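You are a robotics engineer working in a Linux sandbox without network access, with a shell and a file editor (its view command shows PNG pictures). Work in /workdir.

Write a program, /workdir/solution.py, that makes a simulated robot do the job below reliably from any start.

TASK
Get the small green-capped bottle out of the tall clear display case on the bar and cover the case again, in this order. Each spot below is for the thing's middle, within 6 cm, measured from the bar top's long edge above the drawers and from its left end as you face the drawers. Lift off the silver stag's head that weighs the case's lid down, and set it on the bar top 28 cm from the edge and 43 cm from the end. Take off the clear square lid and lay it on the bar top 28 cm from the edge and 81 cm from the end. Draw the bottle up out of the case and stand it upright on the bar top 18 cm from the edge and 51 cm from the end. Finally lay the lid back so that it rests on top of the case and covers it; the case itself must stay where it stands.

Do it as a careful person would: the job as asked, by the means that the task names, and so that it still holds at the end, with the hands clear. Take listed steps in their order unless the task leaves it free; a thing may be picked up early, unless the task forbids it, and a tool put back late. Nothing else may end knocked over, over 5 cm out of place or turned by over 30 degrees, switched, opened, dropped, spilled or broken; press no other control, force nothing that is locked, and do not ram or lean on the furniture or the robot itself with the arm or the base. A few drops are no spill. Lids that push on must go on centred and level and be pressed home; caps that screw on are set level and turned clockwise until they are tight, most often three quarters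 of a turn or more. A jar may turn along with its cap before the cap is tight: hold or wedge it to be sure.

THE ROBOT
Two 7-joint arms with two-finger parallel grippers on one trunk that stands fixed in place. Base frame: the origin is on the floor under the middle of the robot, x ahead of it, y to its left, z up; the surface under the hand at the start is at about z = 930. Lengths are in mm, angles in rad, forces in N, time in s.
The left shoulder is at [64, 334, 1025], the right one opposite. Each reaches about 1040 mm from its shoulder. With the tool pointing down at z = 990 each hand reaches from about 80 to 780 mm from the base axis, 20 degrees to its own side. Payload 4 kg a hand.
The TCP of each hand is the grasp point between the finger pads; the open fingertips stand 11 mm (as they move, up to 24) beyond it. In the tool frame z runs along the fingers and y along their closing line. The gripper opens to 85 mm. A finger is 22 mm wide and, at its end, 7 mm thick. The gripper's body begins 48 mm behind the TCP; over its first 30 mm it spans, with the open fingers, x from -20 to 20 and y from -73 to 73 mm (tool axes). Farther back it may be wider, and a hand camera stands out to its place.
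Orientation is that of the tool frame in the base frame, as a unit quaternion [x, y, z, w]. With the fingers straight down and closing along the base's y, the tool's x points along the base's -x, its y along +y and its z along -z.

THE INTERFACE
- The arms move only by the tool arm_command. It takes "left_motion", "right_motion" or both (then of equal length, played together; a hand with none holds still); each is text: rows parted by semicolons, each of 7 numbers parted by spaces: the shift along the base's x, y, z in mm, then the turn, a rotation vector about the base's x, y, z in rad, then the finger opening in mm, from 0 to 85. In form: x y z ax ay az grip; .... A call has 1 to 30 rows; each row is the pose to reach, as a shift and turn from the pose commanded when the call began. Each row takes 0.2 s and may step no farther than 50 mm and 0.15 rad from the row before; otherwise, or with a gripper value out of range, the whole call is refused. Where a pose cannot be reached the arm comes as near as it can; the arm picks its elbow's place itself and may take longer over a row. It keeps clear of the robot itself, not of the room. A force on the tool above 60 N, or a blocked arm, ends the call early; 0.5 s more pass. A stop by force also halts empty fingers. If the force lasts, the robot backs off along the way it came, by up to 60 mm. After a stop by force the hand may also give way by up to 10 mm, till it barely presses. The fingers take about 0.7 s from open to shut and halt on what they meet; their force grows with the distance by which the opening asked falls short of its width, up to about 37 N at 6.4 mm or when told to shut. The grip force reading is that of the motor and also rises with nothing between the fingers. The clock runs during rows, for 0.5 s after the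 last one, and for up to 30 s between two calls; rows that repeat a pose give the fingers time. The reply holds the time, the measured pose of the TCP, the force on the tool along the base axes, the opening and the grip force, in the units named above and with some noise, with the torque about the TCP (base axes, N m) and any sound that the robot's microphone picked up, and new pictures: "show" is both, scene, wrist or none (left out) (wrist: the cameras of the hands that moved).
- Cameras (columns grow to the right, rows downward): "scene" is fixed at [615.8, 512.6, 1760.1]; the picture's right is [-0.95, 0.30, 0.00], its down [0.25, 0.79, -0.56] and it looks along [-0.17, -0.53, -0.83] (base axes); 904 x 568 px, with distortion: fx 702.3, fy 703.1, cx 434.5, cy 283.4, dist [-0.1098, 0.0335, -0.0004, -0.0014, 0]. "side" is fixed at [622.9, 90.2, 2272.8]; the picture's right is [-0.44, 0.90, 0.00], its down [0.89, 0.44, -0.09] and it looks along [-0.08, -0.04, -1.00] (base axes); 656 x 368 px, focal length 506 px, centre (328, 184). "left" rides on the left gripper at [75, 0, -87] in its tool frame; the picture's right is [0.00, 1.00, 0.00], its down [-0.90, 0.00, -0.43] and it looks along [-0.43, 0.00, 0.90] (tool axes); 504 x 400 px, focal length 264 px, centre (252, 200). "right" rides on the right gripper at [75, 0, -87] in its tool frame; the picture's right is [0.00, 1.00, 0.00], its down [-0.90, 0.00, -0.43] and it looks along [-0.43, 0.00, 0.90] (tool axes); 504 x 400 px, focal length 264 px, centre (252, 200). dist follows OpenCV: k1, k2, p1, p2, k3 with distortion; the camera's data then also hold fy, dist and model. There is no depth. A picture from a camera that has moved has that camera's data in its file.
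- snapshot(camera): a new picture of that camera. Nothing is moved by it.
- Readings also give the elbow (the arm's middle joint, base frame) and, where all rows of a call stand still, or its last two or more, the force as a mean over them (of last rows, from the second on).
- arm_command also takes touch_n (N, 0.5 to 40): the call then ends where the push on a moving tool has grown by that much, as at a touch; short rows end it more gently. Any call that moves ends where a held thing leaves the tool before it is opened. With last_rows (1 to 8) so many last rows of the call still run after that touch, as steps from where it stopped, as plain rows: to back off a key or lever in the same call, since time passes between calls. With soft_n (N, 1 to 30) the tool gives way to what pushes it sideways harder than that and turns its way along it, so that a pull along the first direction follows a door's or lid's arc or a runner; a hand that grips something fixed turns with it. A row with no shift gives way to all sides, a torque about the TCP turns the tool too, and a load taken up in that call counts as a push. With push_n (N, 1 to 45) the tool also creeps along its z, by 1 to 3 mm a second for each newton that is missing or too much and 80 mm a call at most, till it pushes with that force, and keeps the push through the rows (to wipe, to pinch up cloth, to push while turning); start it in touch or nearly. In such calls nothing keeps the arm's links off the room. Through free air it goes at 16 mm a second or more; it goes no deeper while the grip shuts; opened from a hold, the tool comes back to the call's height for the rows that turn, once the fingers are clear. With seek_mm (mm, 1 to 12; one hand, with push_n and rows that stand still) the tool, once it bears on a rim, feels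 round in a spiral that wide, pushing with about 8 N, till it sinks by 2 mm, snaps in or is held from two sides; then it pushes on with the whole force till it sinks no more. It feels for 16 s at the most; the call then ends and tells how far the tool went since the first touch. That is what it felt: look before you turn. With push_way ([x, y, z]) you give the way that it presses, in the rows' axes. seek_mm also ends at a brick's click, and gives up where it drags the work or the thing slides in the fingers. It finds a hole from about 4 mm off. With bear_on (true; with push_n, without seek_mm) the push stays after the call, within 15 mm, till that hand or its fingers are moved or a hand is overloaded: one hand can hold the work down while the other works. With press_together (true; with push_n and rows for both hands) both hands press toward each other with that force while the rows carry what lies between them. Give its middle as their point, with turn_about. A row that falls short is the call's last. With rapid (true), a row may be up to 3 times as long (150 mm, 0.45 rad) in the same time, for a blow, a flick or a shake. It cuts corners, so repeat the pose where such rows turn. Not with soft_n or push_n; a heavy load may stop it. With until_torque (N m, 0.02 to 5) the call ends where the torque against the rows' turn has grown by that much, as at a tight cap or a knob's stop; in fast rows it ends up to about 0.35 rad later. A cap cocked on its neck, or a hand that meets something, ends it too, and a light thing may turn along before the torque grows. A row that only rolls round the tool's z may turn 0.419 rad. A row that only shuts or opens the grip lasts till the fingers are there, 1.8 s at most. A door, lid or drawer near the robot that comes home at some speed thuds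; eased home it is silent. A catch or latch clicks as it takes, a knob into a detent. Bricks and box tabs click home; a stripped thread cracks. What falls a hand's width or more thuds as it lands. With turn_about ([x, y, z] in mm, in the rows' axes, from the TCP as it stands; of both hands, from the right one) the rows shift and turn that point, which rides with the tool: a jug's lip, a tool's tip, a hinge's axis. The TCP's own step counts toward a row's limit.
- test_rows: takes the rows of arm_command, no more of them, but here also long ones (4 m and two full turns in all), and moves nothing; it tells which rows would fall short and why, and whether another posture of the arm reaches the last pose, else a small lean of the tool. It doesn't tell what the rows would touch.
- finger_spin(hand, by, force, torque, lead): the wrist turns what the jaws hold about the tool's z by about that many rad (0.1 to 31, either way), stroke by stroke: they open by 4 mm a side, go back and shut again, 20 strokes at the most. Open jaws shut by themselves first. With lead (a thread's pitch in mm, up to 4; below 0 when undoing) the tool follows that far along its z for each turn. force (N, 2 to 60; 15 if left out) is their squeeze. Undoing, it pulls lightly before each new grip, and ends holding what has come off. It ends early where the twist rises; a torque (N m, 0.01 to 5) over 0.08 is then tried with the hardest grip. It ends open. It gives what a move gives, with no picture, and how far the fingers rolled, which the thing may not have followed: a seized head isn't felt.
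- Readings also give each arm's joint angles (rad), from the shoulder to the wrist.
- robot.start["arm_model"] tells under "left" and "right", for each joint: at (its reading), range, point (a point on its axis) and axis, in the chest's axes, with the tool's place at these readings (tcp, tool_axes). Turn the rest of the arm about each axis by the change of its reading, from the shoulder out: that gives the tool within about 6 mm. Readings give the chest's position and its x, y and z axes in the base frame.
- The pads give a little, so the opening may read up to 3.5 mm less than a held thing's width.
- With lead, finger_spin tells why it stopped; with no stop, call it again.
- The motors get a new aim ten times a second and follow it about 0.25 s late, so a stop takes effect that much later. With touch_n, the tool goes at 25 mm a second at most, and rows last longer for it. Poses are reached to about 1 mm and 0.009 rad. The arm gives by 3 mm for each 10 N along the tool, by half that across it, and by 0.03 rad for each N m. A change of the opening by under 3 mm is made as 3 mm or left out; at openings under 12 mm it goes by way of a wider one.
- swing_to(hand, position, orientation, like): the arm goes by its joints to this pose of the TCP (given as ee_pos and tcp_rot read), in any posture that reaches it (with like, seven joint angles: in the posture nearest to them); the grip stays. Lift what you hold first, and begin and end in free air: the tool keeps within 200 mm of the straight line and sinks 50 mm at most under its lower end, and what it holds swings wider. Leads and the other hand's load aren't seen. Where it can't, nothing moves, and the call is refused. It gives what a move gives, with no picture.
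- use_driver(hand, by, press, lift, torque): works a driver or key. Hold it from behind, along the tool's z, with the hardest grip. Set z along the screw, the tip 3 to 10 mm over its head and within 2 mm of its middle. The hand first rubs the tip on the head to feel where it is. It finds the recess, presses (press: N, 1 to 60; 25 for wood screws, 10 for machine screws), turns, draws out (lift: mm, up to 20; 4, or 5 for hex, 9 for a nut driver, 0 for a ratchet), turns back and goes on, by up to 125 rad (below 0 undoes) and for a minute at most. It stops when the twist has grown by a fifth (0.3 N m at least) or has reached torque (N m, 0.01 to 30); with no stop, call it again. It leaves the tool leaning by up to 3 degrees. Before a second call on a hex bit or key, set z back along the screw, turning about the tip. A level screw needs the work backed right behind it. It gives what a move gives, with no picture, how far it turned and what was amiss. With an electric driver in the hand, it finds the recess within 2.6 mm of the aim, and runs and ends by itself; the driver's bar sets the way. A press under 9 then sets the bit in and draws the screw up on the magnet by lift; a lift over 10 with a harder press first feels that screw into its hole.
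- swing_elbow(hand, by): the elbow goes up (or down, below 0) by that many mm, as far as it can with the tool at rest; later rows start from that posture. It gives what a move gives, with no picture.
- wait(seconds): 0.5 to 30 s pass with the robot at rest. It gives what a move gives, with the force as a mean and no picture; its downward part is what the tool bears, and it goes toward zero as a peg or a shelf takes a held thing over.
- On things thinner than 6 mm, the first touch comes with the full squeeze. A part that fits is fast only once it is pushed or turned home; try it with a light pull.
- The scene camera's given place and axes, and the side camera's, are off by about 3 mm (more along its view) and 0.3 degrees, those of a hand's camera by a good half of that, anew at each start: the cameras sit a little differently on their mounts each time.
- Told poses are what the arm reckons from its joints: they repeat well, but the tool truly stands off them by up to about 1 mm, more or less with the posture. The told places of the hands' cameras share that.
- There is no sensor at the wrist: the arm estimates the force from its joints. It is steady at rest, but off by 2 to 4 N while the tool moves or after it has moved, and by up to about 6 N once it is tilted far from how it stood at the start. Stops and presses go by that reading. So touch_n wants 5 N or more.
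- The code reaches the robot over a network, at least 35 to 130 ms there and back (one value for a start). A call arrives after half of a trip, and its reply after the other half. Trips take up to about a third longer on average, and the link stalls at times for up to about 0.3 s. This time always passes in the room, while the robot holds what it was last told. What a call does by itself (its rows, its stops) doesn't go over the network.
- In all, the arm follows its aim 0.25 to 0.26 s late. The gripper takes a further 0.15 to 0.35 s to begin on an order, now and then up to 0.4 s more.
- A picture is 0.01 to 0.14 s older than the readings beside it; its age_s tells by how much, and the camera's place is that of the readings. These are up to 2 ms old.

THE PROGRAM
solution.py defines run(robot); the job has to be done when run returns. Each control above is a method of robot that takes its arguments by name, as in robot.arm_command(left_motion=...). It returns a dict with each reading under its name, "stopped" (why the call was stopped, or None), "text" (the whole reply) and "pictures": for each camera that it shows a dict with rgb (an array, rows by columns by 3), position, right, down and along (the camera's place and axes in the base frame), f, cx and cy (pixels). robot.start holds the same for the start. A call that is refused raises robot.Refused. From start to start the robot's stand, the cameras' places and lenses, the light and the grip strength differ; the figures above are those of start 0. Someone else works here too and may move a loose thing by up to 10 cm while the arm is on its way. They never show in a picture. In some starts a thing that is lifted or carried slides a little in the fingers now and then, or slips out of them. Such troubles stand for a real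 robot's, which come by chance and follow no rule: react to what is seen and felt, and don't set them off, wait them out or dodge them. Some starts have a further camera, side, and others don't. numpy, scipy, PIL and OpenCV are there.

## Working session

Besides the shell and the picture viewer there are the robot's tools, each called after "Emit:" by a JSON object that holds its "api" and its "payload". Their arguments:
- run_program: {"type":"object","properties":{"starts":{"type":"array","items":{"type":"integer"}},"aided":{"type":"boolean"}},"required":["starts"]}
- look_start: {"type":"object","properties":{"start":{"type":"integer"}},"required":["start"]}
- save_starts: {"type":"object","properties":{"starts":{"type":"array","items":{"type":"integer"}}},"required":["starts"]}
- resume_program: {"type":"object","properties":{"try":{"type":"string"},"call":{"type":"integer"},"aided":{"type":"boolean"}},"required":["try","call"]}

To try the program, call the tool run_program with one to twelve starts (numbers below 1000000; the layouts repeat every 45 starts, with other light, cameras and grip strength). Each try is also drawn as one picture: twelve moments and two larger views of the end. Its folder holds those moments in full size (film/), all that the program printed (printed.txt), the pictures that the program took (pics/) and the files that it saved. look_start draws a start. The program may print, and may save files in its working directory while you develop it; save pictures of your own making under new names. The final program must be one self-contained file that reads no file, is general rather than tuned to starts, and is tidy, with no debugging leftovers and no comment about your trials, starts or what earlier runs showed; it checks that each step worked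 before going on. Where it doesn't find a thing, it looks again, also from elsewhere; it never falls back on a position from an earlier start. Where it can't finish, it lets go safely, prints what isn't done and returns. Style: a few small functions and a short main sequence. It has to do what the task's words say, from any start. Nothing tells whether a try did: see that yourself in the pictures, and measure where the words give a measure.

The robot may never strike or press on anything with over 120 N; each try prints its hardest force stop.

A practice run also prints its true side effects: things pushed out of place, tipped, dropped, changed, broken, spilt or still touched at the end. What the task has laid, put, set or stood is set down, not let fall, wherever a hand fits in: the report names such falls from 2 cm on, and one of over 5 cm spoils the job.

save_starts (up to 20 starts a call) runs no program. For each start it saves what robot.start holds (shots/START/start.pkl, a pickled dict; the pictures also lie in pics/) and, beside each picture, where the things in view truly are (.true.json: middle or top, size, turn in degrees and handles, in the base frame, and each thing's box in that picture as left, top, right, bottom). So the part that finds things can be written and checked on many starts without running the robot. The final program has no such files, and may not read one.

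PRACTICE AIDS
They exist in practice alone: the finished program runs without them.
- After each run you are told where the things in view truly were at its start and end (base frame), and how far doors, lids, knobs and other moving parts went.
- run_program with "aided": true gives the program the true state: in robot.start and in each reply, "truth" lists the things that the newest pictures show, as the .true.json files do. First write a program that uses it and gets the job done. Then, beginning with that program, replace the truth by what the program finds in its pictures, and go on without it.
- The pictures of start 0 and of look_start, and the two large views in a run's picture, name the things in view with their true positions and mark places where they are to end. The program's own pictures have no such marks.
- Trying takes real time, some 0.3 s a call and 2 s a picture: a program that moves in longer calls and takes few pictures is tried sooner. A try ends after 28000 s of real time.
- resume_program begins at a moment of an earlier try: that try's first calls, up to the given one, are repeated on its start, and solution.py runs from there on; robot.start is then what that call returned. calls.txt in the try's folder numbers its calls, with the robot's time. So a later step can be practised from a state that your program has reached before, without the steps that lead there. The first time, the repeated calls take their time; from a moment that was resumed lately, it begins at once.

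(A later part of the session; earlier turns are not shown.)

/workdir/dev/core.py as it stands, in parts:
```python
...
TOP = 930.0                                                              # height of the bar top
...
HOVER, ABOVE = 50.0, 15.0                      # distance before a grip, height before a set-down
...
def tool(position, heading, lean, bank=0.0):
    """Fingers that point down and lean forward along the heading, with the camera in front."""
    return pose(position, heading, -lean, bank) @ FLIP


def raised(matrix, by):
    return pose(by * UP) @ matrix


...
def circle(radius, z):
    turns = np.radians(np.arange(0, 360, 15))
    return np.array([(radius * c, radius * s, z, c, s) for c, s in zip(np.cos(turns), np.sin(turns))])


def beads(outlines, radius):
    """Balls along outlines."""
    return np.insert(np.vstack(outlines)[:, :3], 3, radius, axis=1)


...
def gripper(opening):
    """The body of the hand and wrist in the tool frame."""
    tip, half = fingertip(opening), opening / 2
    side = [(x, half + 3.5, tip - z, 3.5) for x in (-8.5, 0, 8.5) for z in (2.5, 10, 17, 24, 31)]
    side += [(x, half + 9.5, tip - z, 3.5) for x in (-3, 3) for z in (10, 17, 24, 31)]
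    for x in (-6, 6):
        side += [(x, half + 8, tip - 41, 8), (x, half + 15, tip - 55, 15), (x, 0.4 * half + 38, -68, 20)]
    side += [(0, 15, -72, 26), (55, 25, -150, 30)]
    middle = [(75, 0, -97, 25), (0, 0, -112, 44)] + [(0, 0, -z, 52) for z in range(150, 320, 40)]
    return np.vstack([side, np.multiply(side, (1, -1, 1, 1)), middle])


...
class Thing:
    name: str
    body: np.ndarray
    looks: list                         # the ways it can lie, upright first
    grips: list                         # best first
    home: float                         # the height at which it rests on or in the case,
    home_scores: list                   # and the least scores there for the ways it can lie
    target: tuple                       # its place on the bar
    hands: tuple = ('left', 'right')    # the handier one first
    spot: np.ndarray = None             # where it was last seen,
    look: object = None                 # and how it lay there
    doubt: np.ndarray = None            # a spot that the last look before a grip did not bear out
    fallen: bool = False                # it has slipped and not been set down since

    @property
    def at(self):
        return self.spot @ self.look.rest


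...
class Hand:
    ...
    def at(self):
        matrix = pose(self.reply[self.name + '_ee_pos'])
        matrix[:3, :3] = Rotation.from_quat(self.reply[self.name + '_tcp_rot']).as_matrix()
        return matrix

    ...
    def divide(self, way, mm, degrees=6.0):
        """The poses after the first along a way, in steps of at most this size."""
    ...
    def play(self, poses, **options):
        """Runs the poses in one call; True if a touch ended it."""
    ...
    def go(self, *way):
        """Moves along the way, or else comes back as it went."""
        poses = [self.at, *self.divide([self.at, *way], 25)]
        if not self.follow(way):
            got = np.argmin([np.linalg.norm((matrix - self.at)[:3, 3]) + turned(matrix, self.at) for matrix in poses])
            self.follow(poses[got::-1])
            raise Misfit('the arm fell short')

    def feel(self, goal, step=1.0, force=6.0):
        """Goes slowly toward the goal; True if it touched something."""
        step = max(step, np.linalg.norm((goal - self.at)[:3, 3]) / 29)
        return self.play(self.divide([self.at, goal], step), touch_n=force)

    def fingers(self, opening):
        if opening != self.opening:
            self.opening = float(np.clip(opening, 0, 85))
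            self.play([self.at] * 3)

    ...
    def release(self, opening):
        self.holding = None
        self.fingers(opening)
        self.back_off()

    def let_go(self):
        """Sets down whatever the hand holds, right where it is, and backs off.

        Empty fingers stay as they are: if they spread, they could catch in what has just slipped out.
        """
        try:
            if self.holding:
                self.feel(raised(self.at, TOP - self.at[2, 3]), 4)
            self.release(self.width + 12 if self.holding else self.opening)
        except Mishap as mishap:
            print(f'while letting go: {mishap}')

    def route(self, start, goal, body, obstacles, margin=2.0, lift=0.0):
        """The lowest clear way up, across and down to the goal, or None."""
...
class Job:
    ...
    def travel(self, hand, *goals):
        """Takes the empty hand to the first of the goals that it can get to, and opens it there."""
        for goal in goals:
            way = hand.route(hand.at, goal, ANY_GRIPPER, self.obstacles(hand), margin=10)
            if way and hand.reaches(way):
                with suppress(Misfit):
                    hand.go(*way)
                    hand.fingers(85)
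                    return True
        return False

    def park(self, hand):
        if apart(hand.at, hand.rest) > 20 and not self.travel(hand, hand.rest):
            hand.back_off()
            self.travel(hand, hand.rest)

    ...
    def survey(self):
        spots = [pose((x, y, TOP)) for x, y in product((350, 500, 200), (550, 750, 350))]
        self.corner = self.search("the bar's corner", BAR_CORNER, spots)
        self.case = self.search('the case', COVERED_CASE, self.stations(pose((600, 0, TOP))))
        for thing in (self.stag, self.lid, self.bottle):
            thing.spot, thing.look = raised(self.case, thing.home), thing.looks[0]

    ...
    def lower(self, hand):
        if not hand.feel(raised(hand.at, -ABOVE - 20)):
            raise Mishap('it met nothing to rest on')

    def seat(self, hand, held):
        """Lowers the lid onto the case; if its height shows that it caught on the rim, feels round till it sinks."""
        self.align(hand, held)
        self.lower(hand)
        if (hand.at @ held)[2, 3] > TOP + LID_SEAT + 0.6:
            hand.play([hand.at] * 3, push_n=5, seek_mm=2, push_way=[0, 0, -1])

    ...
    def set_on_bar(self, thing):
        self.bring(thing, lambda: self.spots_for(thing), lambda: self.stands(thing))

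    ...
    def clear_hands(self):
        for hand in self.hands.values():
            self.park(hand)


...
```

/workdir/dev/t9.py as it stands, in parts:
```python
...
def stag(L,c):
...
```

View /workdir/v/a.png

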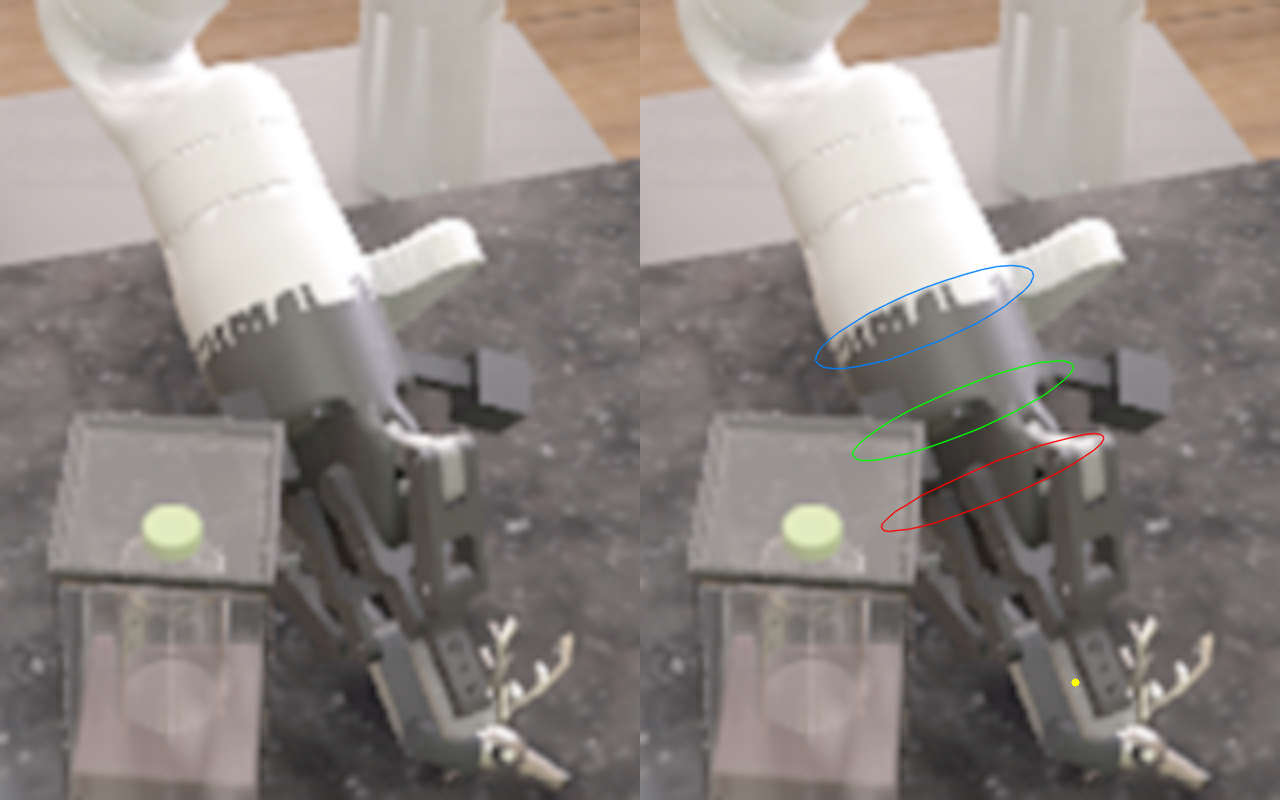

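```bash
cd /workdir && cat > dev/probe_wrist.py <<'E'

def run(robot):
    job=Job(robot); job.clear_hands(); job.survey(); job.set_on_bar(job.stag); h=job.hands['left']
    def truth():
        T={t['name']:t for c in ('scene',) for t in robot.snapshot(camera=c).get('truth',[]) if 'centre' in t}
        l=T.get('display case lid'); c=T.get('clear display case')
        return (np.array(l['centre']) if l else None),(c and (c['centre'],c['yaw'],c['tilt']))
    l,c=truth(); print('start',l,c)
    job.travel(h,tool((l[0],l[1]+110,1150),90,0)); h.fingers(28)
    for depth,dist in ((60,28),(72,28),(78,32),(84,34),(92,34),(102,34),(112,34)):
        far=tool((l[0],l[1]+37+70,1073-depth),90,0); h.go(far)
        near=tool((l[0],l[1]+37+dist,1073-depth),90,0)
        h.play(h.divide([h.at,near],2.5)); l2,c2=truth()
        print('depth',depth,'axis y %.1f'%h.at[1,3],'lid',l2,'half width <=' if abs(l2[1]-l[1])<1 else 'half width','%.1f'%(h.at[1,3]-l2[1]-37),c2)
        h.play(h.divide([h.at,far],2.5)); l,c=truth()
E
cat dev/core.py dev/probe_wrist.py > solution.py
```

```text
(no output)
```

Emit:
{"api": "run_program", "payload": {"starts": [10536], "aided": true}}

```text
start 10536: the program ran to its end; ended at 131 s after 79 calls; force stops 0; side effects: none; picture: runs/052_start10536/film.png
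truly, at the start (base frame, mm): stag head pourer middle [602.0, -1.0, 1099.0], turned 0.0 degrees; bar top top [697.0, 0.0, 930.0], turned -90.0 degrees; display case lid middle [600.0, 0.0, 1070.0], turned 0.0 degrees; clear display case middle [600.0, 0.0, 1000.0], turned 0.0 degrees
truly, at the end (base frame, mm): stag head pourer middle [572.0, 231.0, 956.0], turned 1.0 degrees; bar top top [697.0, 0.0, 930.0], turned -90.0 degrees; display case lid middle [600.0, -24.0, 1070.0], turned 0.0 degrees; clear display case middle [600.0, -23.0, 1000.0], turned 0.0 degrees; ice cube middle [861.0, 53.0, 1020.0], turned -155.0 degrees; mixing glass middle [881.0, 63.0, 1005.0], turned -90.0 degrees; ice cube middle [881.0, 62.0, 1035.0], turned -52.0 degrees; ice cube middle [890.0, 43.0, 1019.0], turned -63.0 degrees; bar spoon middle [918.0, -136.0, 938.0], turned 174.0 degrees; julep strainer middle [929.0, -195.0, 941.0], turned -94.0 degrees
truly, parts that move: top left bar cupboard drawer slides from 0 (shut) to 455 (open) mm: 0 at the start, 0 to 0 on the way, 0 at the end; right bar cupboard drawer slides from 0 (shut) to 455 (open) mm: 0 at the start, 0 to 0 on the way, 0 at the end; second left bar cupboard drawer slides from 0 (shut) to 455 (open) mm: 0 at the start, 0 to 0 on the way, 0 at the end
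start [ 600.    0. 1070.] ([600.0, 0.0, 1000.0], 0.0, 0)
depth 60 axis y 64.7 lid [ 600.    0. 1070.] half width <= 27.7 ([600.0, 0.0, 1000.0], 0.0, 0)
depth 72 axis y 64.8 lid [ 600.    0. 1070.] half width <= 27.8 ([600.0, 0.0, 1000.0], 0.0, 0)
depth 78 axis y 69.3 lid [ 600.    0. 1070.] half width <= 32.3 ([600.0, 0.0, 1000.0], 0.0, 0)
depth 84 axis y 71.5 lid [ 600.  -19. 1073.] half width 53.5 ([600.0, -9.0, 1004.0], 0.0, 7)
depth 92 axis y 70.1 lid [ 601.  -21. 1073.] half width 54.1 ([600.0, -11.0, 1004.0], 0.0, 8)
depth 102 axis y 69.1 lid [ 601.  -24. 1073.] half width 56.1 ([600.0, -13.0, 1004.0], 0.0, 8)
depth 112 axis y 65.7 lid [ 600.  -24. 1070.] half width 52.7 ([600.0, -23.0, 1000.0], 0.0, 0)
```

```bash
cd /workdir && python - <<'E'
s=open('dev/probe_wrist.py').read()
s=s[:s.index('    for depth')]+'''    for depth,dist,head,lean in ((100,50,45,0),(100,50,68,0),(100,56,0,0),(100,54,-45,0),(100,50,112,0)):
        far=tool((l[0],l[1]+37+110,1073-depth),head,lean); h.go(raised(h.at,120),raised(far,120),far)
        near=tool((l[0],l[1]+37+dist,1073-depth),head,lean)
        h.play(h.divide([h.at,near],2.5)); l2,c2=truth()
        y=np.linalg.inv(h.at)[:3,:3]@(0,-1,0); b=gripper(28); b=b[b[:,2]>-130]
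        print('heading',head,'lid',l2,'half width <=' if abs(l2[1]-l[1])<1 else 'half width','%.1f'%(h.at[1,3]-l2[1]-37),'model %.1f'%(b[:,:3]@y+b[:,3]).max(),c2)
        h.play(h.divide([h.at,far],2.5)); l,c=truth()
'''
s=s.replace("job.set_on_bar(job.stag);","job.stag.target=(130,250); job.set_on_bar(job.stag);")
open('dev/probe_wrist2.py','w').write(s)
E
cat dev/core.py dev/probe_wrist2.py > solution.py
```

```text
(no output)
```

Emit:
{"api": "run_program", "payload": {"starts": [1], "aided": true}}

```text
start 1: the program crashed; ended at 248 s after 169 calls; force stops 0; side effects: none; picture: runs/053_start1/film.png
truly, at the start (base frame, mm): stag head pourer middle [602.0, -1.0, 1099.0], turned 0.0 degrees; bar top top [697.0, 0.0, 930.0], turned -90.0 degrees; display case lid middle [600.0, 0.0, 1070.0], turned 0.0 degrees; clear display case middle [600.0, 0.0, 1000.0], turned 0.0 degrees
truly, at the end (base frame, mm): stag head pourer middle [456.0, 363.0, 956.0], turned 161.0 degrees; bar top top [697.0, 0.0, 930.0], turned -90.0 degrees; display case lid middle [599.0, 1.0, 1070.0], turned 0.0 degrees; clear display case middle [600.0, 0.0, 1000.0], turned 0.0 degrees; ice cube middle [861.0, 53.0, 1020.0], turned -155.0 degrees; ice cube middle [881.0, 62.0, 1035.0], turned -52.0 degrees; ice cube middle [890.0, 43.0, 1019.0], turned -63.0 degrees; mixing glass middle [881.0, 63.0, 1005.0], turned -90.0 degrees; footed glass middle [918.0, 348.0, 988.0], turned -90.0 degrees
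truly, parts that move: top left bar cupboard drawer slides from 0 (shut) to 455 (open) mm: 0 at the start, 0 to 0 on the way, 0 at the end; right bar cupboard drawer slides from 0 (shut) to 455 (open) mm: 0 at the start, 0 to 0 on the way, 0 at the end; second left bar cupboard drawer slides from 0 (shut) to 455 (open) mm: 0 at the start, 0 to 0 on the way, 0 at the end; atomiser button slides from 0 (shut) to 4 (open) mm: -0 at the start, -0 to -0 on the way, -0 at the end
stag's head: it slipped out of the fingers
stag's head: it slipped out of the fingers
stag's head: it slipped out of the fingers
start [5.99e+02 1.00e+00 1.07e+03] ([600.0, 0.0, 1000.0], 0.0, 0)
Traceback (most recent call last):
  File "solution.py", line 815, in run
    far=tool((l[0],l[1]+37+110,1073-depth),head,lean); h.go(raised(h.at,120),raised(far,120),far)
                                                       ~~~~^^^^^^^^^^^^^^^^^^^^^^^^^^^^^^^^^^^^^^
  File "solution.py", line 444, in go
    raise Misfit('the arm fell short')
<run_path>.Misfit: the arm fell short
```

```bash
cd /workdir && sed -i 's/h.go(raised(h.at,120),raised(far,120),far)/h.go(far)/; s/job.stag.target=(130,250); //; s/(100,50,45,0),(100,50,68,0),(100,56,0,0),(100,54,-45,0),(100,50,112,0)/(100,50,68,0),(100,50,45,0),(100,54,22,0),(100,56,0,0)/; s/l\[1\]+37+110,1073-depth/l[1]+37+85,1073-depth/' dev/probe_wrist2.py && sed -i 's/job.set_on_bar(job.stag);/job.stag.target=(280,380); job.set_on_bar(job.stag);/' dev/probe_wrist2.py && cat dev/core.py dev/probe_wrist2.py > solution.py
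```

```text
(no output)
```

Emit:
{"api": "run_program", "payload": {"starts": [301], "aided": true}}

```text
start 301: the program ran to its end; ended at 107 s after 64 calls; force stops 0; side effects: none; picture: runs/054_start301/film.png
truly, at the start (base frame, mm): stag head pourer middle [602.0, -1.0, 1099.0], turned 0.0 degrees; bar top top [697.0, 0.0, 930.0], turned -90.0 degrees; display case lid middle [600.0, 0.0, 1070.0], turned 0.0 degrees; clear display case middle [600.0, 0.0, 1000.0], turned 0.0 degrees
truly, at the end (base frame, mm): stag head pourer middle [605.0, 233.0, 956.0], turned -1.0 degrees; bar top top [697.0, 0.0, 930.0], turned -90.0 degrees; display case lid middle [599.0, -26.0, 1070.0], turned -2.0 degrees; clear display case middle [599.0, -25.0, 1000.0], turned -2.0 degrees; ice cube middle [861.0, 53.0, 1020.0], turned -155.0 degrees; mixing glass middle [881.0, 63.0, 1005.0], turned -90.0 degrees; ice cube middle [881.0, 62.0, 1035.0], turned -52.0 degrees; ice cube middle [890.0, 43.0, 1019.0], turned -63.0 degrees; footed glass middle [918.0, 348.0, 988.0], turned -90.0 degrees; bar spoon middle [918.0, -136.0, 938.0], turned 174.0 degrees; julep strainer middle [929.0, -195.0, 941.0], turned -94.0 degrees
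truly, parts that move: top left bar cupboard drawer slides from 0 (shut) to 455 (open) mm: 0 at the start, 0 to 0 on the way, 0 at the end; right bar cupboard drawer slides from 0 (shut) to 455 (open) mm: 0 at the start, 0 to 0 on the way, 0 at the end; second left bar cupboard drawer slides from 0 (shut) to 455 (open) mm: 0 at the start, 0 to 0 on the way, 0 at the end
start [ 600.    0. 1070.] ([600.0, 0.0, 1000.0], 0.0, 0)
heading 68 lid [ 600.   -5. 1070.] half width 54.8 model 43.7 ([600.0, -4.0, 1000.0], 1.0, 0)
heading 45 lid [ 599.   -7. 1070.] half width 52.1 model 55.1 ([599.0, -6.0, 1000.0], 0.0, 0)
heading 22 lid [ 598.  -17. 1070.] half width 63.5 model 62.4 ([598.0, -16.0, 1000.0], -4.0, 0)
heading 0 lid [ 599.  -26. 1070.] half width 65.0 model 63.3 ([599.0, -25.0, 1000.0], -2.0, 0)
```

```bash
cd /workdir && python - <<'E'
s=open('dev/core.py').read()
a='''    middle = [(75, 0, -97, 25), (0, 0, -112, 44)] + [(0, 0, -z, 52) for z in range(150, 320, 40)]
    return np.vstack([side, np.multiply(side, (1, -1, 1, 1)), middle])
'''
b='''    middle = [(75, 0, -97, 25)] + [(0, 0, -z, 54) for z in range(124, 320, 32)]
    return np.vstack([side, np.multiply(side, (1, -1, 1, 1)), middle, beads([circle(44, -89)], 10)])
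'''
assert a in s; open('dev/core.py','w').write(s.replace(a,b))
E
cat > solution.py <<'E'
import numpy as np
def run(robot):
    s=robot.start
    print(s['text'][:700])
    for c in ('left','scene'):
        r=robot.snapshot(camera=c)
    print([(t['name'],t['centre'],t['yaw'],t['tilt']) for t in r.get('truth',[]) if 'stag' in t['name']])
E
```

```text
(no output)
```

Emit:
{"api": "resume_program", "payload": {"try": "050_start54970", "call": 33, "aided": true}}

```text
start 54970: the program ran to its end; ended at 56 s after 2 calls; force stops 1, the hardest at 60 N; side effects: none; picture: runs/055_start54970/film.png
truly, at the start (base frame, mm): stag head pourer middle [652.0, 49.0, 1099.0], turned 0.0 degrees; bar top top [748.0, 50.0, 930.0], turned -90.0 degrees; display case lid middle [650.0, 50.0, 1070.0], turned 0.0 degrees; clear display case middle [650.0, 50.0, 1000.0], turned 0.0 degrees
truly, at the end (base frame, mm): stag head pourer middle [648.0, 213.0, 956.0], turned -36.0 degrees; bar top top [748.0, 50.0, 930.0], turned -90.0 degrees; display case lid middle [650.0, 50.0, 1070.0], turned 0.0 degrees; clear display case middle [650.0, 50.0, 1000.0], turned 0.0 degrees; mixing glass middle [931.0, 113.0, 1005.0], turned -90.0 degrees; ice cube middle [931.0, 112.0, 1035.0], turned -52.0 degrees; footed glass middle [968.0, 398.0, 988.0], turned -90.0 degrees; small white dish middle [1039.0, 465.0, 940.0], turned -90.0 degrees; lemon peel middle [1038.0, 472.0, 947.0]
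truly, parts that move: top left bar cupboard drawer slides from 0 (shut) to 455 (open) mm: 0 at the start, 0 to 0 on the way, 0 at the end; second left bar cupboard drawer slides from 0 (shut) to 455 (open) mm: 0 at the start, 0 to 0 on the way, 0 at the end
time: 55.8
left_ee_pos: [653.7, 264.0, 998.4]
left_tcp_rot: [-0.652, 0.653, -0.273, -0.273]
left_ft_force: [-2.5, -0.9, 2.1]
left_wrist_torque: [-0.1, -0.26, 0.25]
left_grip_width: 12.4
left_grip_force: 0.1
left_joint angles: [-0.473, 0.899, -0.529, 1.011, -0.386, 1.414, 1.759]
left_elbow: [348.1, 485.0, 1289.1]
right_ee_pos: [400.1, -340.6, 1189.7]
right_tcp_rot: [0.976, -0.003, 0.217, 0.0]
right_ft_force: [-1.8, -0.8, -2.2]
right_wrist_torque: [0.15, -0.33, 0.38]
right_grip_width: 85.2
right_grip_force: 0.1
right_joint angles: [0.035, -0.25, 0.059, 1.702, 0.005, 1.25, 0.021]
right_elbow: [-44.1, -338.8, 1433.2]
left joints allow a turn about the tool's z of: [1.92, -5.061]
chest position: 
[('stag head pourer', [648.0, 213.0, 956.0], -36.0, 1)]
```

```bash
cd /workdir && python - <<'E'
s=open('dev/core.py').read()
def rep(a,b):
    global s
    assert s.count(a)==1,a; s=s.replace(a,b)
rep('''    def fingers(self, opening):
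''','''    def descend(self, way):
        """Moves along the way, the last of it by feel: what it holds may have slid down or fallen under it."""
        *free, end = way
        self.go(*free, raised(end, min(HOVER, (free[-1] - end)[2, 3])))
        self.feel(end, 5, 8)

    def fingers(self, opening):
''')
rep('''        try:
            if self.holding:
                self.feel(raised(self.at, TOP - self.at[2, 3]), 4)
            self.release(self.width + 12 if self.holding else self.opening)
        except Mishap as mishap:
            print(f'while letting go: {mishap}')
''','''        if self.holding:
            with suppress(Mishap):
                self.feel(raised(self.at, TOP - self.at[2, 3]), 4)
        with suppress(Mishap):
            self.release(self.width + 12 if self.holding else self.opening)
''')
rep('''        try:
            hand.go(*way)
            if onto_case and thing is self.lid:
                self.seat(hand, held)
            else:
                self.lower(hand)
        finally:
            thing.fallen = not hand.holding
''','''        thing.fallen = True
        try:
            hand.descend(way)
            if onto_case and thing is self.lid:
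                self.seat(hand, held)
            else:
                self.lower(hand)
            thing.fallen = False
        finally:
''')
rep("    fallen: bool = False                # it has slipped and not been set down since","    fallen: bool = False                # it has been lifted and not properly set down since")
open('dev/core.py','w').write(s)
E
for r in 10536 21647; do echo "== $r"; awk '$1>52{printf "%s:%s%s ", $1, $2, ($4=="snapshot"?"S":($4=="test_rows"?"t":""))} END{print ""}' runs/050_start$r/calls.txt | sed -E 's/[0-9]+:[0-9.]+t //g' | cut -c1-900; done
```

```text
== 10536
53:80.9 54:85.2 55:89.6 56:91.1 57:92.1 59:93.3 60:93.4S 62:95.9 64:99.1 65:99.2S 68:101.5 69:102.6 70:102.7S 71:103.5 72:106.2 73:107.8 74:109.6 75:113.8 76:117.9 77:119.5 78:120.4 80:121.7 81:123.8 82:123.9S 84:126.5 86:129.1 87:129.2S 90:130.9 91:130.9S 92:131.7 93:134.3 94:137.6 95:138.4 96:140.0 97:141.5 98:143.1 99:144.1 101:145.3 102:145.3S 104:147.2 105:147.3S 107:149.4 108:149.5S 111:151.1 112:151.1S 113:151.9 114:154.5 115:157.7 116:158.5 117:160.1 118:161.6 119:165.5 120:165.6S 121:166.7 122:166.8S 123:171.5 124:173.1 125:174.0 127:175.3 128:175.3S 130:178.5 132:180.9 133:180.9S 135:183.9 
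== 21647
53:80.2 54:84.1 55:88.2 56:89.8 57:90.8 59:92.0 60:92.0S 62:94.5 64:97.9 65:98.0S 68:100.3 69:101.6 70:101.7S 71:102.4 72:105.3 73:106.8 74:108.4 75:112.8 76:117.0 77:118.5 78:119.5 80:120.7 81:122.9 82:122.9S 84:125.8 86:128.2 87:128.3S 90:129.8 91:129.9S 92:130.7 93:133.4 94:136.8 95:137.6 96:139.1 97:140.7 98:142.4 99:143.4 101:144.6 102:144.7S 105:146.6 106:146.7S 107:147.5 108:150.4 109:153.8 110:154.6 111:156.2 112:157.9 113:162.3 114:162.3S 115:163.4 116:163.5S 117:164.6 118:164.7S 119:165.8 120:165.9S 121:167.0 122:167.1S 123:171.4 124:173.0 125:173.9 127:175.2 128:175.2S 130:178.2 132:180.6 133:180.7S 135:184.0 
```

```bash
cd /workdir && cat > solution.py <<'E'
def run(robot):
    s=robot.start
    print({k:s[k] for k in ('time','right_ee_pos','right_grip_width','right_grip_force','stopped')})
    r=robot.snapshot(camera='scene')
    print([(t['name'],t['centre'],t['yaw'],t['tilt']) for t in r.get('truth',[]) if 'case lid' in t['name']])
E
```

```text
(no output)
```

Emit:
{"api": "resume_program", "payload": {"try": "050_start21647", "call": 91, "aided": true}}

```text
start 21647: the program ran to its end; ended at 130 s after 1 calls; force stops 0; side effects: none; picture: runs/056_start21647/film.png
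truly, at the start (base frame, mm): stag head pourer middle [602.0, -51.0, 1099.0], turned 0.0 degrees; bar top top [697.0, -50.0, 930.0], turned -90.0 degrees; display case lid middle [600.0, -50.0, 1070.0], turned 0.0 degrees; clear display case middle [600.0, -50.0, 1000.0], turned 0.0 degrees
truly, at the end (base frame, mm): stag head pourer middle [603.0, 133.0, 956.0], turned 0.0 degrees; bar top top [697.0, -50.0, 930.0], turned -90.0 degrees; display case lid middle [602.0, -248.0, 933.0], turned 0.0 degrees; green-capped bottle middle [501.0, 51.0, 976.0], turned -90.0 degrees; clear display case middle [600.0, -50.0, 1000.0], turned 0.0 degrees; green bottle cap middle [501.0, 51.0, 1023.0], turned -90.0 degrees; julep strainer middle [929.0, -245.0, 941.0], turned -94.0 degrees; round hip flask middle [822.0, -493.0, 977.0], turned -102.0 degrees; hip flask cap middle [822.0, -493.0, 1022.0], turned -102.0 degrees; bar spoon middle [918.0, -186.0, 938.0], turned 174.0 degrees; cream gift box middle [894.0, -454.0, 991.0], turned -49.0 degrees; gift box lid middle [892.0, -452.0, 1053.0], turned to -0.0 degrees (shut 0.0, open 170.0); playing card box middle [921.0, -411.0, 975.0], turned -49.0 degrees; mixing glass middle [881.0, 13.0, 1005.0], turned -90.0 degrees; cut-glass tumbler middle [961.0, -365.0, 972.0], turned -80.0 degrees; ice cube middle [881.0, 12.0, 1035.0], turned -52.0 degrees
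truly, parts that move: right bar cupboard drawer slides from 0 (shut) to 455 (open) mm: 0 at the start, 0 to 0 on the way, 0 at the end; top left bar cupboard drawer slides from 0 (shut) to 455 (open) mm: 0 at the start, 0 to 0 on the way, 0 at the end; second left bar cupboard drawer slides from 0 (shut) to 455 (open) mm: 0 at the start, 0 to 0 on the way, 0 at the end; atomiser button slides from 0 (shut) to 4 (open) mm: -0 at the start, -0 to -0 on the way, -0 at the end; gift box lid turns from 0 (shut) to 170 (open) degrees: -0 at the start, -0 to -0 on the way, -0 at the end
{'time': 129.9, 'right_ee_pos': [579.9, -248.8, 994.5], 'right_grip_width': 84.8, 'right_grip_force': 0.1, 'stopped': None}
[('display case lid', [602.0, -248.0, 933.0], 0.0, 0)]
```

Emit:
{"api": "resume_program", "payload": {"try": "050_start21647", "call": 93, "aided": true}}

```text
start 21647: the program ran to its end; ended at 134 s after 1 calls; force stops 0; side effects: none; picture: runs/057_start21647/film.png
truly, at the start (base frame, mm): stag head pourer middle [602.0, -51.0, 1099.0], turned 0.0 degrees; bar top top [697.0, -50.0, 930.0], turned -90.0 degrees; display case lid middle [600.0, -50.0, 1070.0], turned 0.0 degrees; clear display case middle [600.0, -50.0, 1000.0], turned 0.0 degrees
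truly, at the end (base frame, mm): stag head pourer middle [603.0, 133.0, 956.0], turned 0.0 degrees; bar top top [697.0, -50.0, 930.0], turned -90.0 degrees; display case lid middle [647.0, -289.0, 933.0], turned -1.0 degrees; green-capped bottle middle [501.0, 51.0, 976.0], turned -90.0 degrees; clear display case middle [600.0, -50.0, 1000.0], turned 0.0 degrees; julep strainer middle [929.0, -245.0, 941.0], turned -94.0 degrees; green bottle cap middle [501.0, 51.0, 1023.0], turned -90.0 degrees; round hip flask middle [822.0, -493.0, 977.0], turned -102.0 degrees; hip flask cap middle [822.0, -493.0, 1022.0], turned -102.0 degrees; bar spoon middle [918.0, -186.0, 938.0], turned 174.0 degrees; cream gift box middle [894.0, -454.0, 991.0], turned -49.0 degrees; playing card box middle [921.0, -411.0, 975.0], turned -49.0 degrees; gift box lid middle [892.0, -452.0, 1053.0], turned to -0.0 degrees (shut 0.0, open 170.0); cut-glass tumbler middle [961.0, -365.0, 972.0], turned -80.0 degrees; mixing glass middle [881.0, 13.0, 1005.0], turned -90.0 degrees; ice cube middle [881.0, 12.0, 1035.0], turned -52.0 degrees
truly, parts that move: gift box lid turns from 0 (shut) to 170 (open) degrees: -0 at the start, -0 to -0 on the way, -0 at the end
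{'time': 133.4, 'right_ee_pos': [601.1, -248.7, 952.2], 'right_grip_width': 84.8, 'right_grip_force': 0.1, 'stopped': None}
[('display case lid', [647.0, -289.0, 933.0], -1.0, 0)]
```

Emit:
{"api": "resume_program", "payload": {"try": "050_start10536", "call": 93, "aided": true}}

```text
start 10536: the program ran to its end; ended at 134 s after 1 calls; force stops 0; side effects: none; picture: runs/058_start10536/film.png
truly, at the start (base frame, mm): stag head pourer middle [602.0, -1.0, 1099.0], turned 0.0 degrees; bar top top [697.0, 0.0, 930.0], turned -90.0 degrees; display case lid middle [600.0, 0.0, 1070.0], turned 0.0 degrees; clear display case middle [600.0, 0.0, 1000.0], turned 0.0 degrees
truly, at the end (base frame, mm): stag head pourer middle [602.0, 180.0, 956.0], turned -1.0 degrees; bar top top [697.0, 0.0, 930.0], turned -90.0 degrees; display case lid middle [542.0, -178.0, 933.0], turned 0.0 degrees; green-capped bottle middle [502.0, 100.0, 976.0], turned -90.0 degrees; clear display case middle [600.0, 0.0, 1000.0], turned 0.0 degrees; right bar cupboard drawer middle [571.0, -300.0, 777.0], slid to 0.0 (shut 0.0, open 455.0); julep strainer middle [929.0, -195.0, 941.0], turned -94.0 degrees; green bottle cap middle [502.0, 100.0, 1023.0], turned -90.0 degrees; round hip flask middle [822.0, -443.0, 977.0], turned -102.0 degrees; hip flask cap middle [822.0, -443.0, 1022.0], turned -102.0 degrees; bar spoon middle [918.0, -136.0, 938.0], turned 174.0 degrees; cream gift box middle [894.0, -404.0, 991.0], turned -49.0 degrees; playing card box middle [921.0, -361.0, 975.0], turned -49.0 degrees; gift box lid middle [892.0, -402.0, 1053.0], turned to -0.0 degrees (shut 0.0, open 170.0); ice cube middle [861.0, 53.0, 1020.0], turned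 -155.0 degrees; cut-glass tumbler middle [961.0, -315.0, 972.0], turned -80.0 degrees
truly, parts that move: top left bar cupboard drawer slides from 0 (shut) to 455 (open) mm: 0 at the start, 0 to 0 on the way, 0 at the end; right bar cupboard drawer slides from 0 (shut) to 455 (open) mm: 0 at the start, 0 to 0 on the way, 0 at the end; second left bar cupboard drawer slides from 0 (shut) to 455 (open) mm: 0 at the start, 0 to 0 on the way, 0 at the end; gift box lid turns from 0 (shut) to 170 (open) degrees: -0 at the start, -0 to -0 on the way, -0 at the end
{'time': 134.3, 'right_ee_pos': [601.5, -199.7, 953.4], 'right_grip_width': 84.8, 'right_grip_force': 0.1, 'stopped': None}
[('display case lid', [542.0, -178.0, 933.0], 0.0, 0)]
```

```bash
cd /workdir && cp dev/core.py solution.py && cat dev/cov.py && (timeout 550 python dev/cov.py swall,sfree 60 > /tmp/c1.txt 2>&1 & timeout 550 python dev/cov.py bwall,bfree,lwall 60 > /tmp/c2.txt 2>&1; wait; cut -c1-330 /tmp/c1.txt /tmp/c2.txt)
```

```text
import sys
exec(open('dev/core.py').read()+open('dev/cover.py').read())
if len(sys.argv)>3: exec(sys.argv[3])
for kind in sys.argv[1].split(','):
    for c in((650,0),(600,-50)): coverage(fake_job(*c),kind,int(sys.argv[2]),c[0],7)
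swall 55/60 moves [48  5  1  1] 37s grips {0: 30, 1: 14, 2: 3, 4: 1, 5: 1, 8: 1, 9: 1, 10: 1, 11: 1, 18: 1, 20: 5, 21: 2, 28: 3, 29: 1} 
   bad (36,97 y132 L0) (62,71 y137 L0) (91,62 y-49 L0) (101,50 y-72 L0) (74,104 y70 L1)
swall 59/60 moves [52  4  3] 26s grips {0: 26, 1: 18, 2: 3, 3: 3, 5: 1, 6: 1, 7: 4, 12: 2, 17: 1, 18: 1, 19: 1, 20: 5, 28: 1, 30: 2} 
   bad (23,83 y124 L0)
sfree 60/60 moves [44  9  5  2] 44s grips {0: 34, 1: 15, 2: 3, 4: 2, 6: 1, 10: 6, 13: 1, 14: 1, 18: 2, 20: 11, 21: 2, 27: 2, 28: 3, 30: 2} 
   bad 
sfree 58/60 moves [43  7  7  1] 41s grips {0: 35, 1: 14, 2: 3, 3: 1, 5: 1, 7: 1, 11: 2, 12: 1, 16: 1, 18: 3, 19: 1, 20: 13, 21: 3, 28: 1, 30: 2} 
   bad (260,204 y35 L5) (42,108 y124 L0)
bwall 59/60 moves [41 17  1] 108s grips {50: 9, 51: 3, 52: 6, 59: 1, 61: 1, 62: 8, 64: 1, 65: 1, 66: 3, 71: 10, 72: 8, 73: 10, 75: 3, 76: 5, 78: 5, 81: 1, 82: 3} 
   bad (22,60 y10 L1)
bwall 57/60 moves [34 22  1] 133s grips {50: 19, 52: 1, 59: 2, 62: 6, 65: 2, 66: 1, 69: 2, 71: 5, 72: 10, 73: 8, 75: 9, 76: 4, 78: 2, 81: 1, 82: 9} 
   bad (46,64 y15 L1) (26,-67 y-16 L1) (15,66 y-175 L1)
bfree 58/60 moves [53  5] 36s grips {50: 36, 51: 6, 52: 6, 58: 1, 59: 3, 60: 2, 72: 2, 74: 2, 75: 4, 79: 1} 
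   bad (9,87 y-152 L1) (25,76 y29 L1)
bfree 60/60 moves [54  6] 41s grips {50: 30, 51: 7, 52: 8, 59: 3, 61: 1, 63: 1, 71: 1, 72: 4, 73: 3, 74: 2, 75: 5, 80: 1} 
   bad 
lwall 59/60 moves [59] 5s grips {0: 3, 1: 30, 5: 26} 
   bad (35,-81 y24 L0)
lwall 60/60 moves [60] 4s grips {0: 3, 1: 32, 5: 25} 
   bad 
```

```bash
cd /workdir && cat dev/core.py dev/trace.py dev/cover.py dev/exercise.py > solution.py; echo "_EX={'w':5,'b':2}" >> solution.py
```

```text
(no output)
```

Emit:
{"api": "run_program", "payload": {"starts": [5,6,7,8], "aided": true}}

```text
start 5: the program ran to its end; ended at 998 s after 1945 calls; force stops 0; side effects: none; picture: runs/059_start5/film.png
truly, at the start (base frame, mm): stag head pourer middle [652.0, 49.0, 1099.0], turned 0.0 degrees; bar top top [748.0, 50.0, 930.0], turned -90.0 degrees; display case lid middle [650.0, 50.0, 1070.0], turned 0.0 degrees; clear display case middle [650.0, 50.0, 1000.0], turned 0.0 degrees
truly, at the end (base frame, mm): stag head pourer middle [650.0, 230.0, 956.0], turned 21.0 degrees; bar top top [748.0, 50.0, 930.0], turned -90.0 degrees; display case lid middle [649.0, -149.0, 933.0], turned 1.0 degrees; green-capped bottle middle [549.0, 153.0, 976.0], turned -47.0 degrees; clear display case middle [650.0, 51.0, 1000.0], turned 0.0 degrees; green bottle cap middle [549.0, 153.0, 1023.0], turned -47.0 degrees
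truly, parts that move: top left bar cupboard drawer slides from 0 (shut) to 455 (open) mm: 0 at the start, 0 to 0 on the way, 0 at the end; second left bar cupboard drawer slides from 0 (shut) to 455 (open) mm: 0 at the start, 0 to 0 on the way, 0 at the end; atomiser button slides from 0 (shut) to 4 (open) mm: -0 at the start, -0 to -0 on the way, -0 at the end; right bar cupboard drawer slides from 0 (shut) to 455 (open) mm: 0 at the start, 0 to 0 on the way, 0 at the end; gift box lid turns from 0 (shut) to 170 (open) degrees: -0 at the start, -0 to -0 on the way, -0 at the end
SET g28 L0 rel [-44.  85.] y-40
  found stag's head look 0 [612. 128. 956.] y-17 t1
stag's head: it is not where it was
  found stag's head look 0 [528. 110. 956.] y-6 t1
   used ['left grip 0', 'left grip 0'] end [651. 231. 956.] y-4 t1 case [ 650.   50. 1000.] y0 t0
SET g0 L0 rel [53. 77.] y17
  found stag's head look 0 [703. 128. 956.] y19 t1
   used ['left grip 0'] end [650. 232. 956.] y21 t1 case [ 650.   50. 1000.] y0 t0
SET g0 L0 rel [-13.  71.] y99
  found stag's head look 0 [638. 124. 956.] y99 t1
   used ['left grip 0'] end [652. 233. 956.] y98 t1 case [ 650.   50. 1000.] y0 t0
SET g0 L2 rel [-74.  95.] y-24
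  found stag's head look 2 [555. 134. 955.] y-25 t70
   used ['left grip 0'] end [650. 230. 956.] y18 t1 case [ 650.   50. 1000.] y0 t0
SET g0 L2 rel [-27.  64.] y-68
  found stag's head look 2 [598. 119. 955.] y-69 t70
   used ['left grip 0'] end [650. 230. 956.] y21 t1 case [ 650.   50. 1000.] y0 t0
   setup g71: the arm fell short
SET g71 L1 rel [-66.  52.] y-89
  found bottle look 1 [547. 172. 949.] y-60 t91
  JOINTS t=842 left rows 2 dq 1.86 q4 2.53 place bottle
   used ['left grip 52'] end [549. 153. 976.] y-105 t0 case [ 650.   51. 1000.] y0 t0
SET g73 L1 rel [-61.  21.] y-93
  found bottle look 1 [590.  73. 949.] y-3 t91
   used ['left grip 71'] end [549. 153. 976.] y-47 t0 case [ 650.   51. 1000.] y0 t0
t=998 calls 1945 tests 1618 pics 53

start 6: the program ran to its end; ended at 1049 s after 2167 calls; force stops 0; side effects: none; picture: runs/059_start6/film.png
truly, at the start (base frame, mm): stag head pourer middle [602.0, -1.0, 1099.0], turned 0.0 degrees; bar top top [697.0, 0.0, 930.0], turned -90.0 degrees; display case lid middle [600.0, 0.0, 1070.0], turned 0.0 degrees; clear display case middle [600.0, 0.0, 1000.0], turned 0.0 degrees
truly, at the end (base frame, mm): stag head pourer middle [603.0, 182.0, 956.0], turned 92.0 degrees; bar top top [697.0, 0.0, 930.0], turned -90.0 degrees; display case lid middle [597.0, -196.0, 933.0], turned -1.0 degrees; green-capped bottle middle [483.0, 103.0, 976.0], turned -148.0 degrees; clear display case middle [603.0, 6.0, 1000.0], turned 0.0 degrees; green bottle cap middle [483.0, 103.0, 1023.0], turned -147.0 degrees
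truly, parts that move: top left bar cupboard drawer slides from 0 (shut) to 455 (open) mm: 0 at the start, 0 to 0 on the way, 0 at the end; right bar cupboard drawer slides from 0 (shut) to 455 (open) mm: 0 at the start, 0 to 0 on the way, 0 at the end; second left bar cupboard drawer slides from 0 (shut) to 455 (open) mm: 0 at the start, 0 to 0 on the way, 0 at the end; gift box lid turns from 0 (shut) to 170 (open) degrees: -0 at the start, -0 to -0 on the way, -0 at the end
SET g0 L5 rel [-112.   72.] y-94
  found stag's head look 5 [463.  73. 955.] y-95 t110
stag's head: it slipped out of the fingers
  found stag's head look 0 [598. 178. 956.] y-5 t1
   used ['left grip 0', 'left grip 0'] end [601. 181. 956.] y-4 t1 case [ 600.    0. 1000.] y0 t0
   setup g6: the way is not clear
SET g6 L1 rel [-11.  68.] y-147
  found stag's head look 0 [599. 179. 956.] y-5 t1
   used ['left grip 0'] end [600. 181. 956.] y-4 t1 case [ 600.    0. 1000.] y0 t0
SET g0 L2 rel [ -6. 115.] y-109
  found stag's head look 2 [574. 134. 955.] y-108 t70
stag's head: it slipped out of the fingers
  found stag's head look 2 [581. 145. 955.] y-92 t70
   used ['left grip 0', 'left grip 0'] end [600. 179. 956.] y-3 t1 case [ 600.    0. 1000.] y0 t0
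SET g0 L0 rel [ 24. 110.] y92
  found stag's head look 0 [625. 111. 956.] y92 t1
   used ['left grip 0'] end [603. 183. 956.] y91 t1 case [ 600.    0. 1000.] y0 t0
   setup g6: the way is not clear
SET g6 L0 rel [ 8. 73.] y98
  found stag's head look 0 [605. 183. 956.] y93 t1
   used ['left grip 0'] end [603. 182. 956.] y92 t1 case [ 600.    0. 1000.] y0 t0
SET g72 L1 rel [-62. -26.] y92
  found bottle look 1 [536. -20. 950.] y-178 t90
  JOINTS t=805 left rows 14 dq 3.57 q4 1.57 find bottle
   used ['left grip 72'] end [489. 108. 976.] y-105 t0 case [ 603.    6. 1000.] y1 t0
SET g72 L1 rel [-65.  31.] y91
  found bottle look 1 [532.  36. 949.] y178 t91
bottle: the fingers did not get hold of it
  found bottle look 1 [532.  38. 949.] y179 t91
bottle: it slipped out of the fingers
  found bottle look 1 [545.  37. 949.] y177 t91
   used ['left grip 72', 'left grip 75', 'left grip 75'] end [483. 103. 976.] y-148 t0 case [ 603.    6. 1000.] y0 t0
t=1049 calls 2167 tests 1772 pics 64

start 7: the program ran to its end; ended at 679 s after 664 calls; force stops 0; side effects: none; picture: runs/059_start7/film.png
truly, at the start (base frame, mm): stag head pourer middle [602.0, -51.0, 1099.0], turned 0.0 degrees; bar top top [697.0, -50.0, 930.0], turned -90.0 degrees; display case lid middle [600.0, -50.0, 1070.0], turned 0.0 degrees; clear display case middle [600.0, -50.0, 1000.0], turned 0.0 degrees
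truly, at the end (base frame, mm): stag head pourer middle [605.0, 129.0, 956.0], turned 74.0 degrees; bar top top [697.0, -50.0, 930.0], turned -90.0 degrees; display case lid middle [602.0, -250.0, 933.0], turned -1.0 degrees; green-capped bottle middle [500.0, 50.0, 976.0], turned 93.0 degrees; clear display case middle [600.0, -51.0, 1000.0], turned -1.0 degrees; green bottle cap middle [500.0, 50.0, 1023.0], turned 93.0 degrees
truly, parts that move: right bar cupboard drawer slides from 0 (shut) to 455 (open) mm: 0 at the start, 0 to 0 on the way, 0 at the end; top left bar cupboard drawer slides from 0 (shut) to 455 (open) mm: 0 at the start, 0 to 0 on the way, 0 at the end; second left bar cupboard drawer slides from 0 (shut) to 455 (open) mm: 0 at the start, 0 to 0 on the way, 0 at the end; atomiser button slides from 0 (shut) to 4 (open) mm: -0 at the start, -0 to -0 on the way, -0 at the end; gift box lid turns from 0 (shut) to 170 (open) degrees: -0 at the start, -0 to -0 on the way, -0 at the end
SET g0 L0 rel [-82.  56.] y87
  found stag's head look 0 [521.   4. 956.] y90 t1
   used ['left grip 0'] end [604. 131. 956.] y91 t1 case [ 600.  -50. 1000.] y0 t0
SET g0 L0 rel [40. 67.] y21
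  found stag's head look 0 [642.  12. 956.] y23 t1
   used ['left grip 0'] end [603. 128. 956.] y24 t1 case [ 600.  -50. 1000.] y0 t0
   setup g30: it is not where it was
SET g30 L0 rel [-70. 103.] y171
  found stag's head look 0 [631. 189. 956.] y17 t1
   used ['left grip 0'] end [603. 128. 956.] y19 t1 case [ 600.  -50. 1000.] y0 t0
SET g0 L0 rel [-68.  80.] y-13
  found stag's head look 0 [532.  28. 956.] y-11 t1
   used ['left grip 0'] end [601. 126. 956.] y-9 t1 case [ 600.  -50. 1000.] y0 t0
SET g0 L0 rel [-88. 110.] y73
  found stag's head look 0 [511.  59. 956.] y73 t1
   used ['left grip 0'] end [605. 129. 956.] y74 t1 case [ 600.  -50. 1000.] y0 t0
   setup g73: it is not where it was
SET g73 L1 rel [70. 43.] y-94
  found bottle look 0 [501.  53. 976.] y-90 t0
   used ['left grip 6'] end [502.  53. 976.] y-90 t0 case [ 600.  -51. 1000.] y-1 t0
SET g72 L1 rel [-46. -62.] y-17
  found bottle look 1 [ 554. -118.  949.] y-105 t91
   used ['right grip 71'] end [500.  50. 976.] y93 t0 case [ 600.  -51. 1000.] y-1 t0
t=679 calls 664 tests 364 pics 46

start 8: the program ran to its end; ended at 1296 s after 2255 calls; force stops 0; side effects: none; picture: runs/059_start8/film.png
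truly, at the start (base frame, mm): stag head pourer middle [552.0, -1.0, 1099.0], turned 0.0 degrees; bar top top [647.0, 0.0, 930.0], turned -90.0 degrees; display case lid middle [550.0, 0.0, 1070.0], turned 0.0 degrees; clear display case middle [550.0, 0.0, 1000.0], turned 0.0 degrees
truly, at the end (base frame, mm): stag head pourer middle [559.0, 182.0, 956.0], turned 11.0 degrees; bar top top [647.0, 0.0, 930.0], turned -90.0 degrees; display case lid middle [556.0, -198.0, 933.0], turned 0.0 degrees; green-capped bottle middle [454.0, 101.0, 976.0], turned -162.0 degrees; clear display case middle [550.0, 0.0, 1000.0], turned 0.0 degrees; green bottle cap middle [454.0, 101.0, 1023.0], turned -162.0 degrees; hip flask cap middle [772.0, -443.0, 1022.0], turned -102.0 degrees; round hip flask middle [772.0, -443.0, 977.0], turned -102.0 degrees
truly, parts that move: gift box lid turns from 0 (shut) to 170 (open) degrees: -0 at the start, -0 to -0 on the way, -0 at the end
stag's head: it slipped out of the fingers
  found stag's head look 0 [548. 151. 956.] y-77 t1
SET g1 L4 rel [ 90. 112.] y-23
  found stag's head look 4 [643. 138. 959.] y-24 t78
stag's head: the fingers did not get hold of it
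  found stag's head look 4 [647. 140. 959.] y-35 t78
  JOINTS t=208 left rows 9 dq 2.33 q4 1.76 find stag's head
   used ['left grip 1', 'left grip 3'] end [554. 181. 956.] y-80 t1 case [ 550.    0. 1000.] y0 t0
SET g1 L0 rel [-49. 105.] y140
  found stag's head look 0 [502. 109. 956.] y138 t1
stag's head: it slipped out of the fingers
  found stag's head look 0 [512. 121. 956.] y147 t1
stag's head: it slipped out of the fingers
  found stag's head look 0 [523. 137. 956.] y143 t1
stag's head: it is not where it was
  found stag's head look 0 [523. 137. 956.] y143 t1
stag's head: it slipped out of the fingers
  found stag's head look 0 [554. 183. 956.] y144 t1
   used ['left grip 1', 'left grip 1', 'left grip 0', 'left grip 1', 'left grip 1'] end [556. 186. 956.] y143 t1 case [ 550.    0. 1000.] y0 t0
SET g30 L0 rel [ 24. 102.] y101
  found stag's head look 0 [578.  95. 956.] y79 t1
stag's head: it slipped out of the fingers
  found stag's head look 0 [574. 112. 956.] y72 t1
   used ['left grip 0', 'left grip 0'] end [554. 182. 956.] y71 t1 case [ 550.    0. 1000.] y0 t0
SET g28 L0 rel [-35. 117.] y-65
  found stag's head look 0 [517. 109. 956.] y-43 t1
   used ['left grip 0'] end [554. 183. 956.] y0 t1 case [ 550.    0. 1000.] y0 t0
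SET g0 L1 rel [-74.  99.] y57
  found stag's head look 1 [501.  99. 955.] y56 t70
   used ['left grip 0'] end [554. 180. 956.] y12 t1 case [ 550.    0. 1000.] y0 t0
SET g78 L1 rel [20. 69.] y3
  found bottle look 1 [572.  72. 949.] y-86 t91
bottle: it is not where it was
  found bottle look 1 [572.  72. 949.] y-86 t91
   used ['left grip 72', 'left grip 72'] end [456. 103. 976.] y-86 t0 case [ 550.    0. 1000.] y0 t0
   setup g72: it slipped out of the fingers
SET g72 L1 rel [-36. -58.] y-13
  found bottle look 1 [534.  72. 949.] y-109 t91
   used ['left grip 62', 'left grip 50'] end [454. 101. 976.] y-162 t0 case [ 550.    0. 1000.] y0 t0
t=1296 calls 2255 tests 1816 pics 76
```

```bash
cd /workdir && cp dev/core.py solution.py && cp dev/core.py dev/core_v6.py && md5sum solution.py && awk 'length>120' solution.py | wc -l && grep -nE "open\(|pickle|truth|import " solution.py && diff dev/core_v5.py solution.py | grep -c '^[<>]'
```

```text
3573b231b480af66c5fa29bc3ff06648  solution.py
0
8:from contextlib import suppress
9:from dataclasses import dataclass, field
10:from itertools import product
12:import cv2
13:import numpy as np
14:from scipy.spatial import cKDTree
15:from scipy.spatial.transform import Rotation
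37
```

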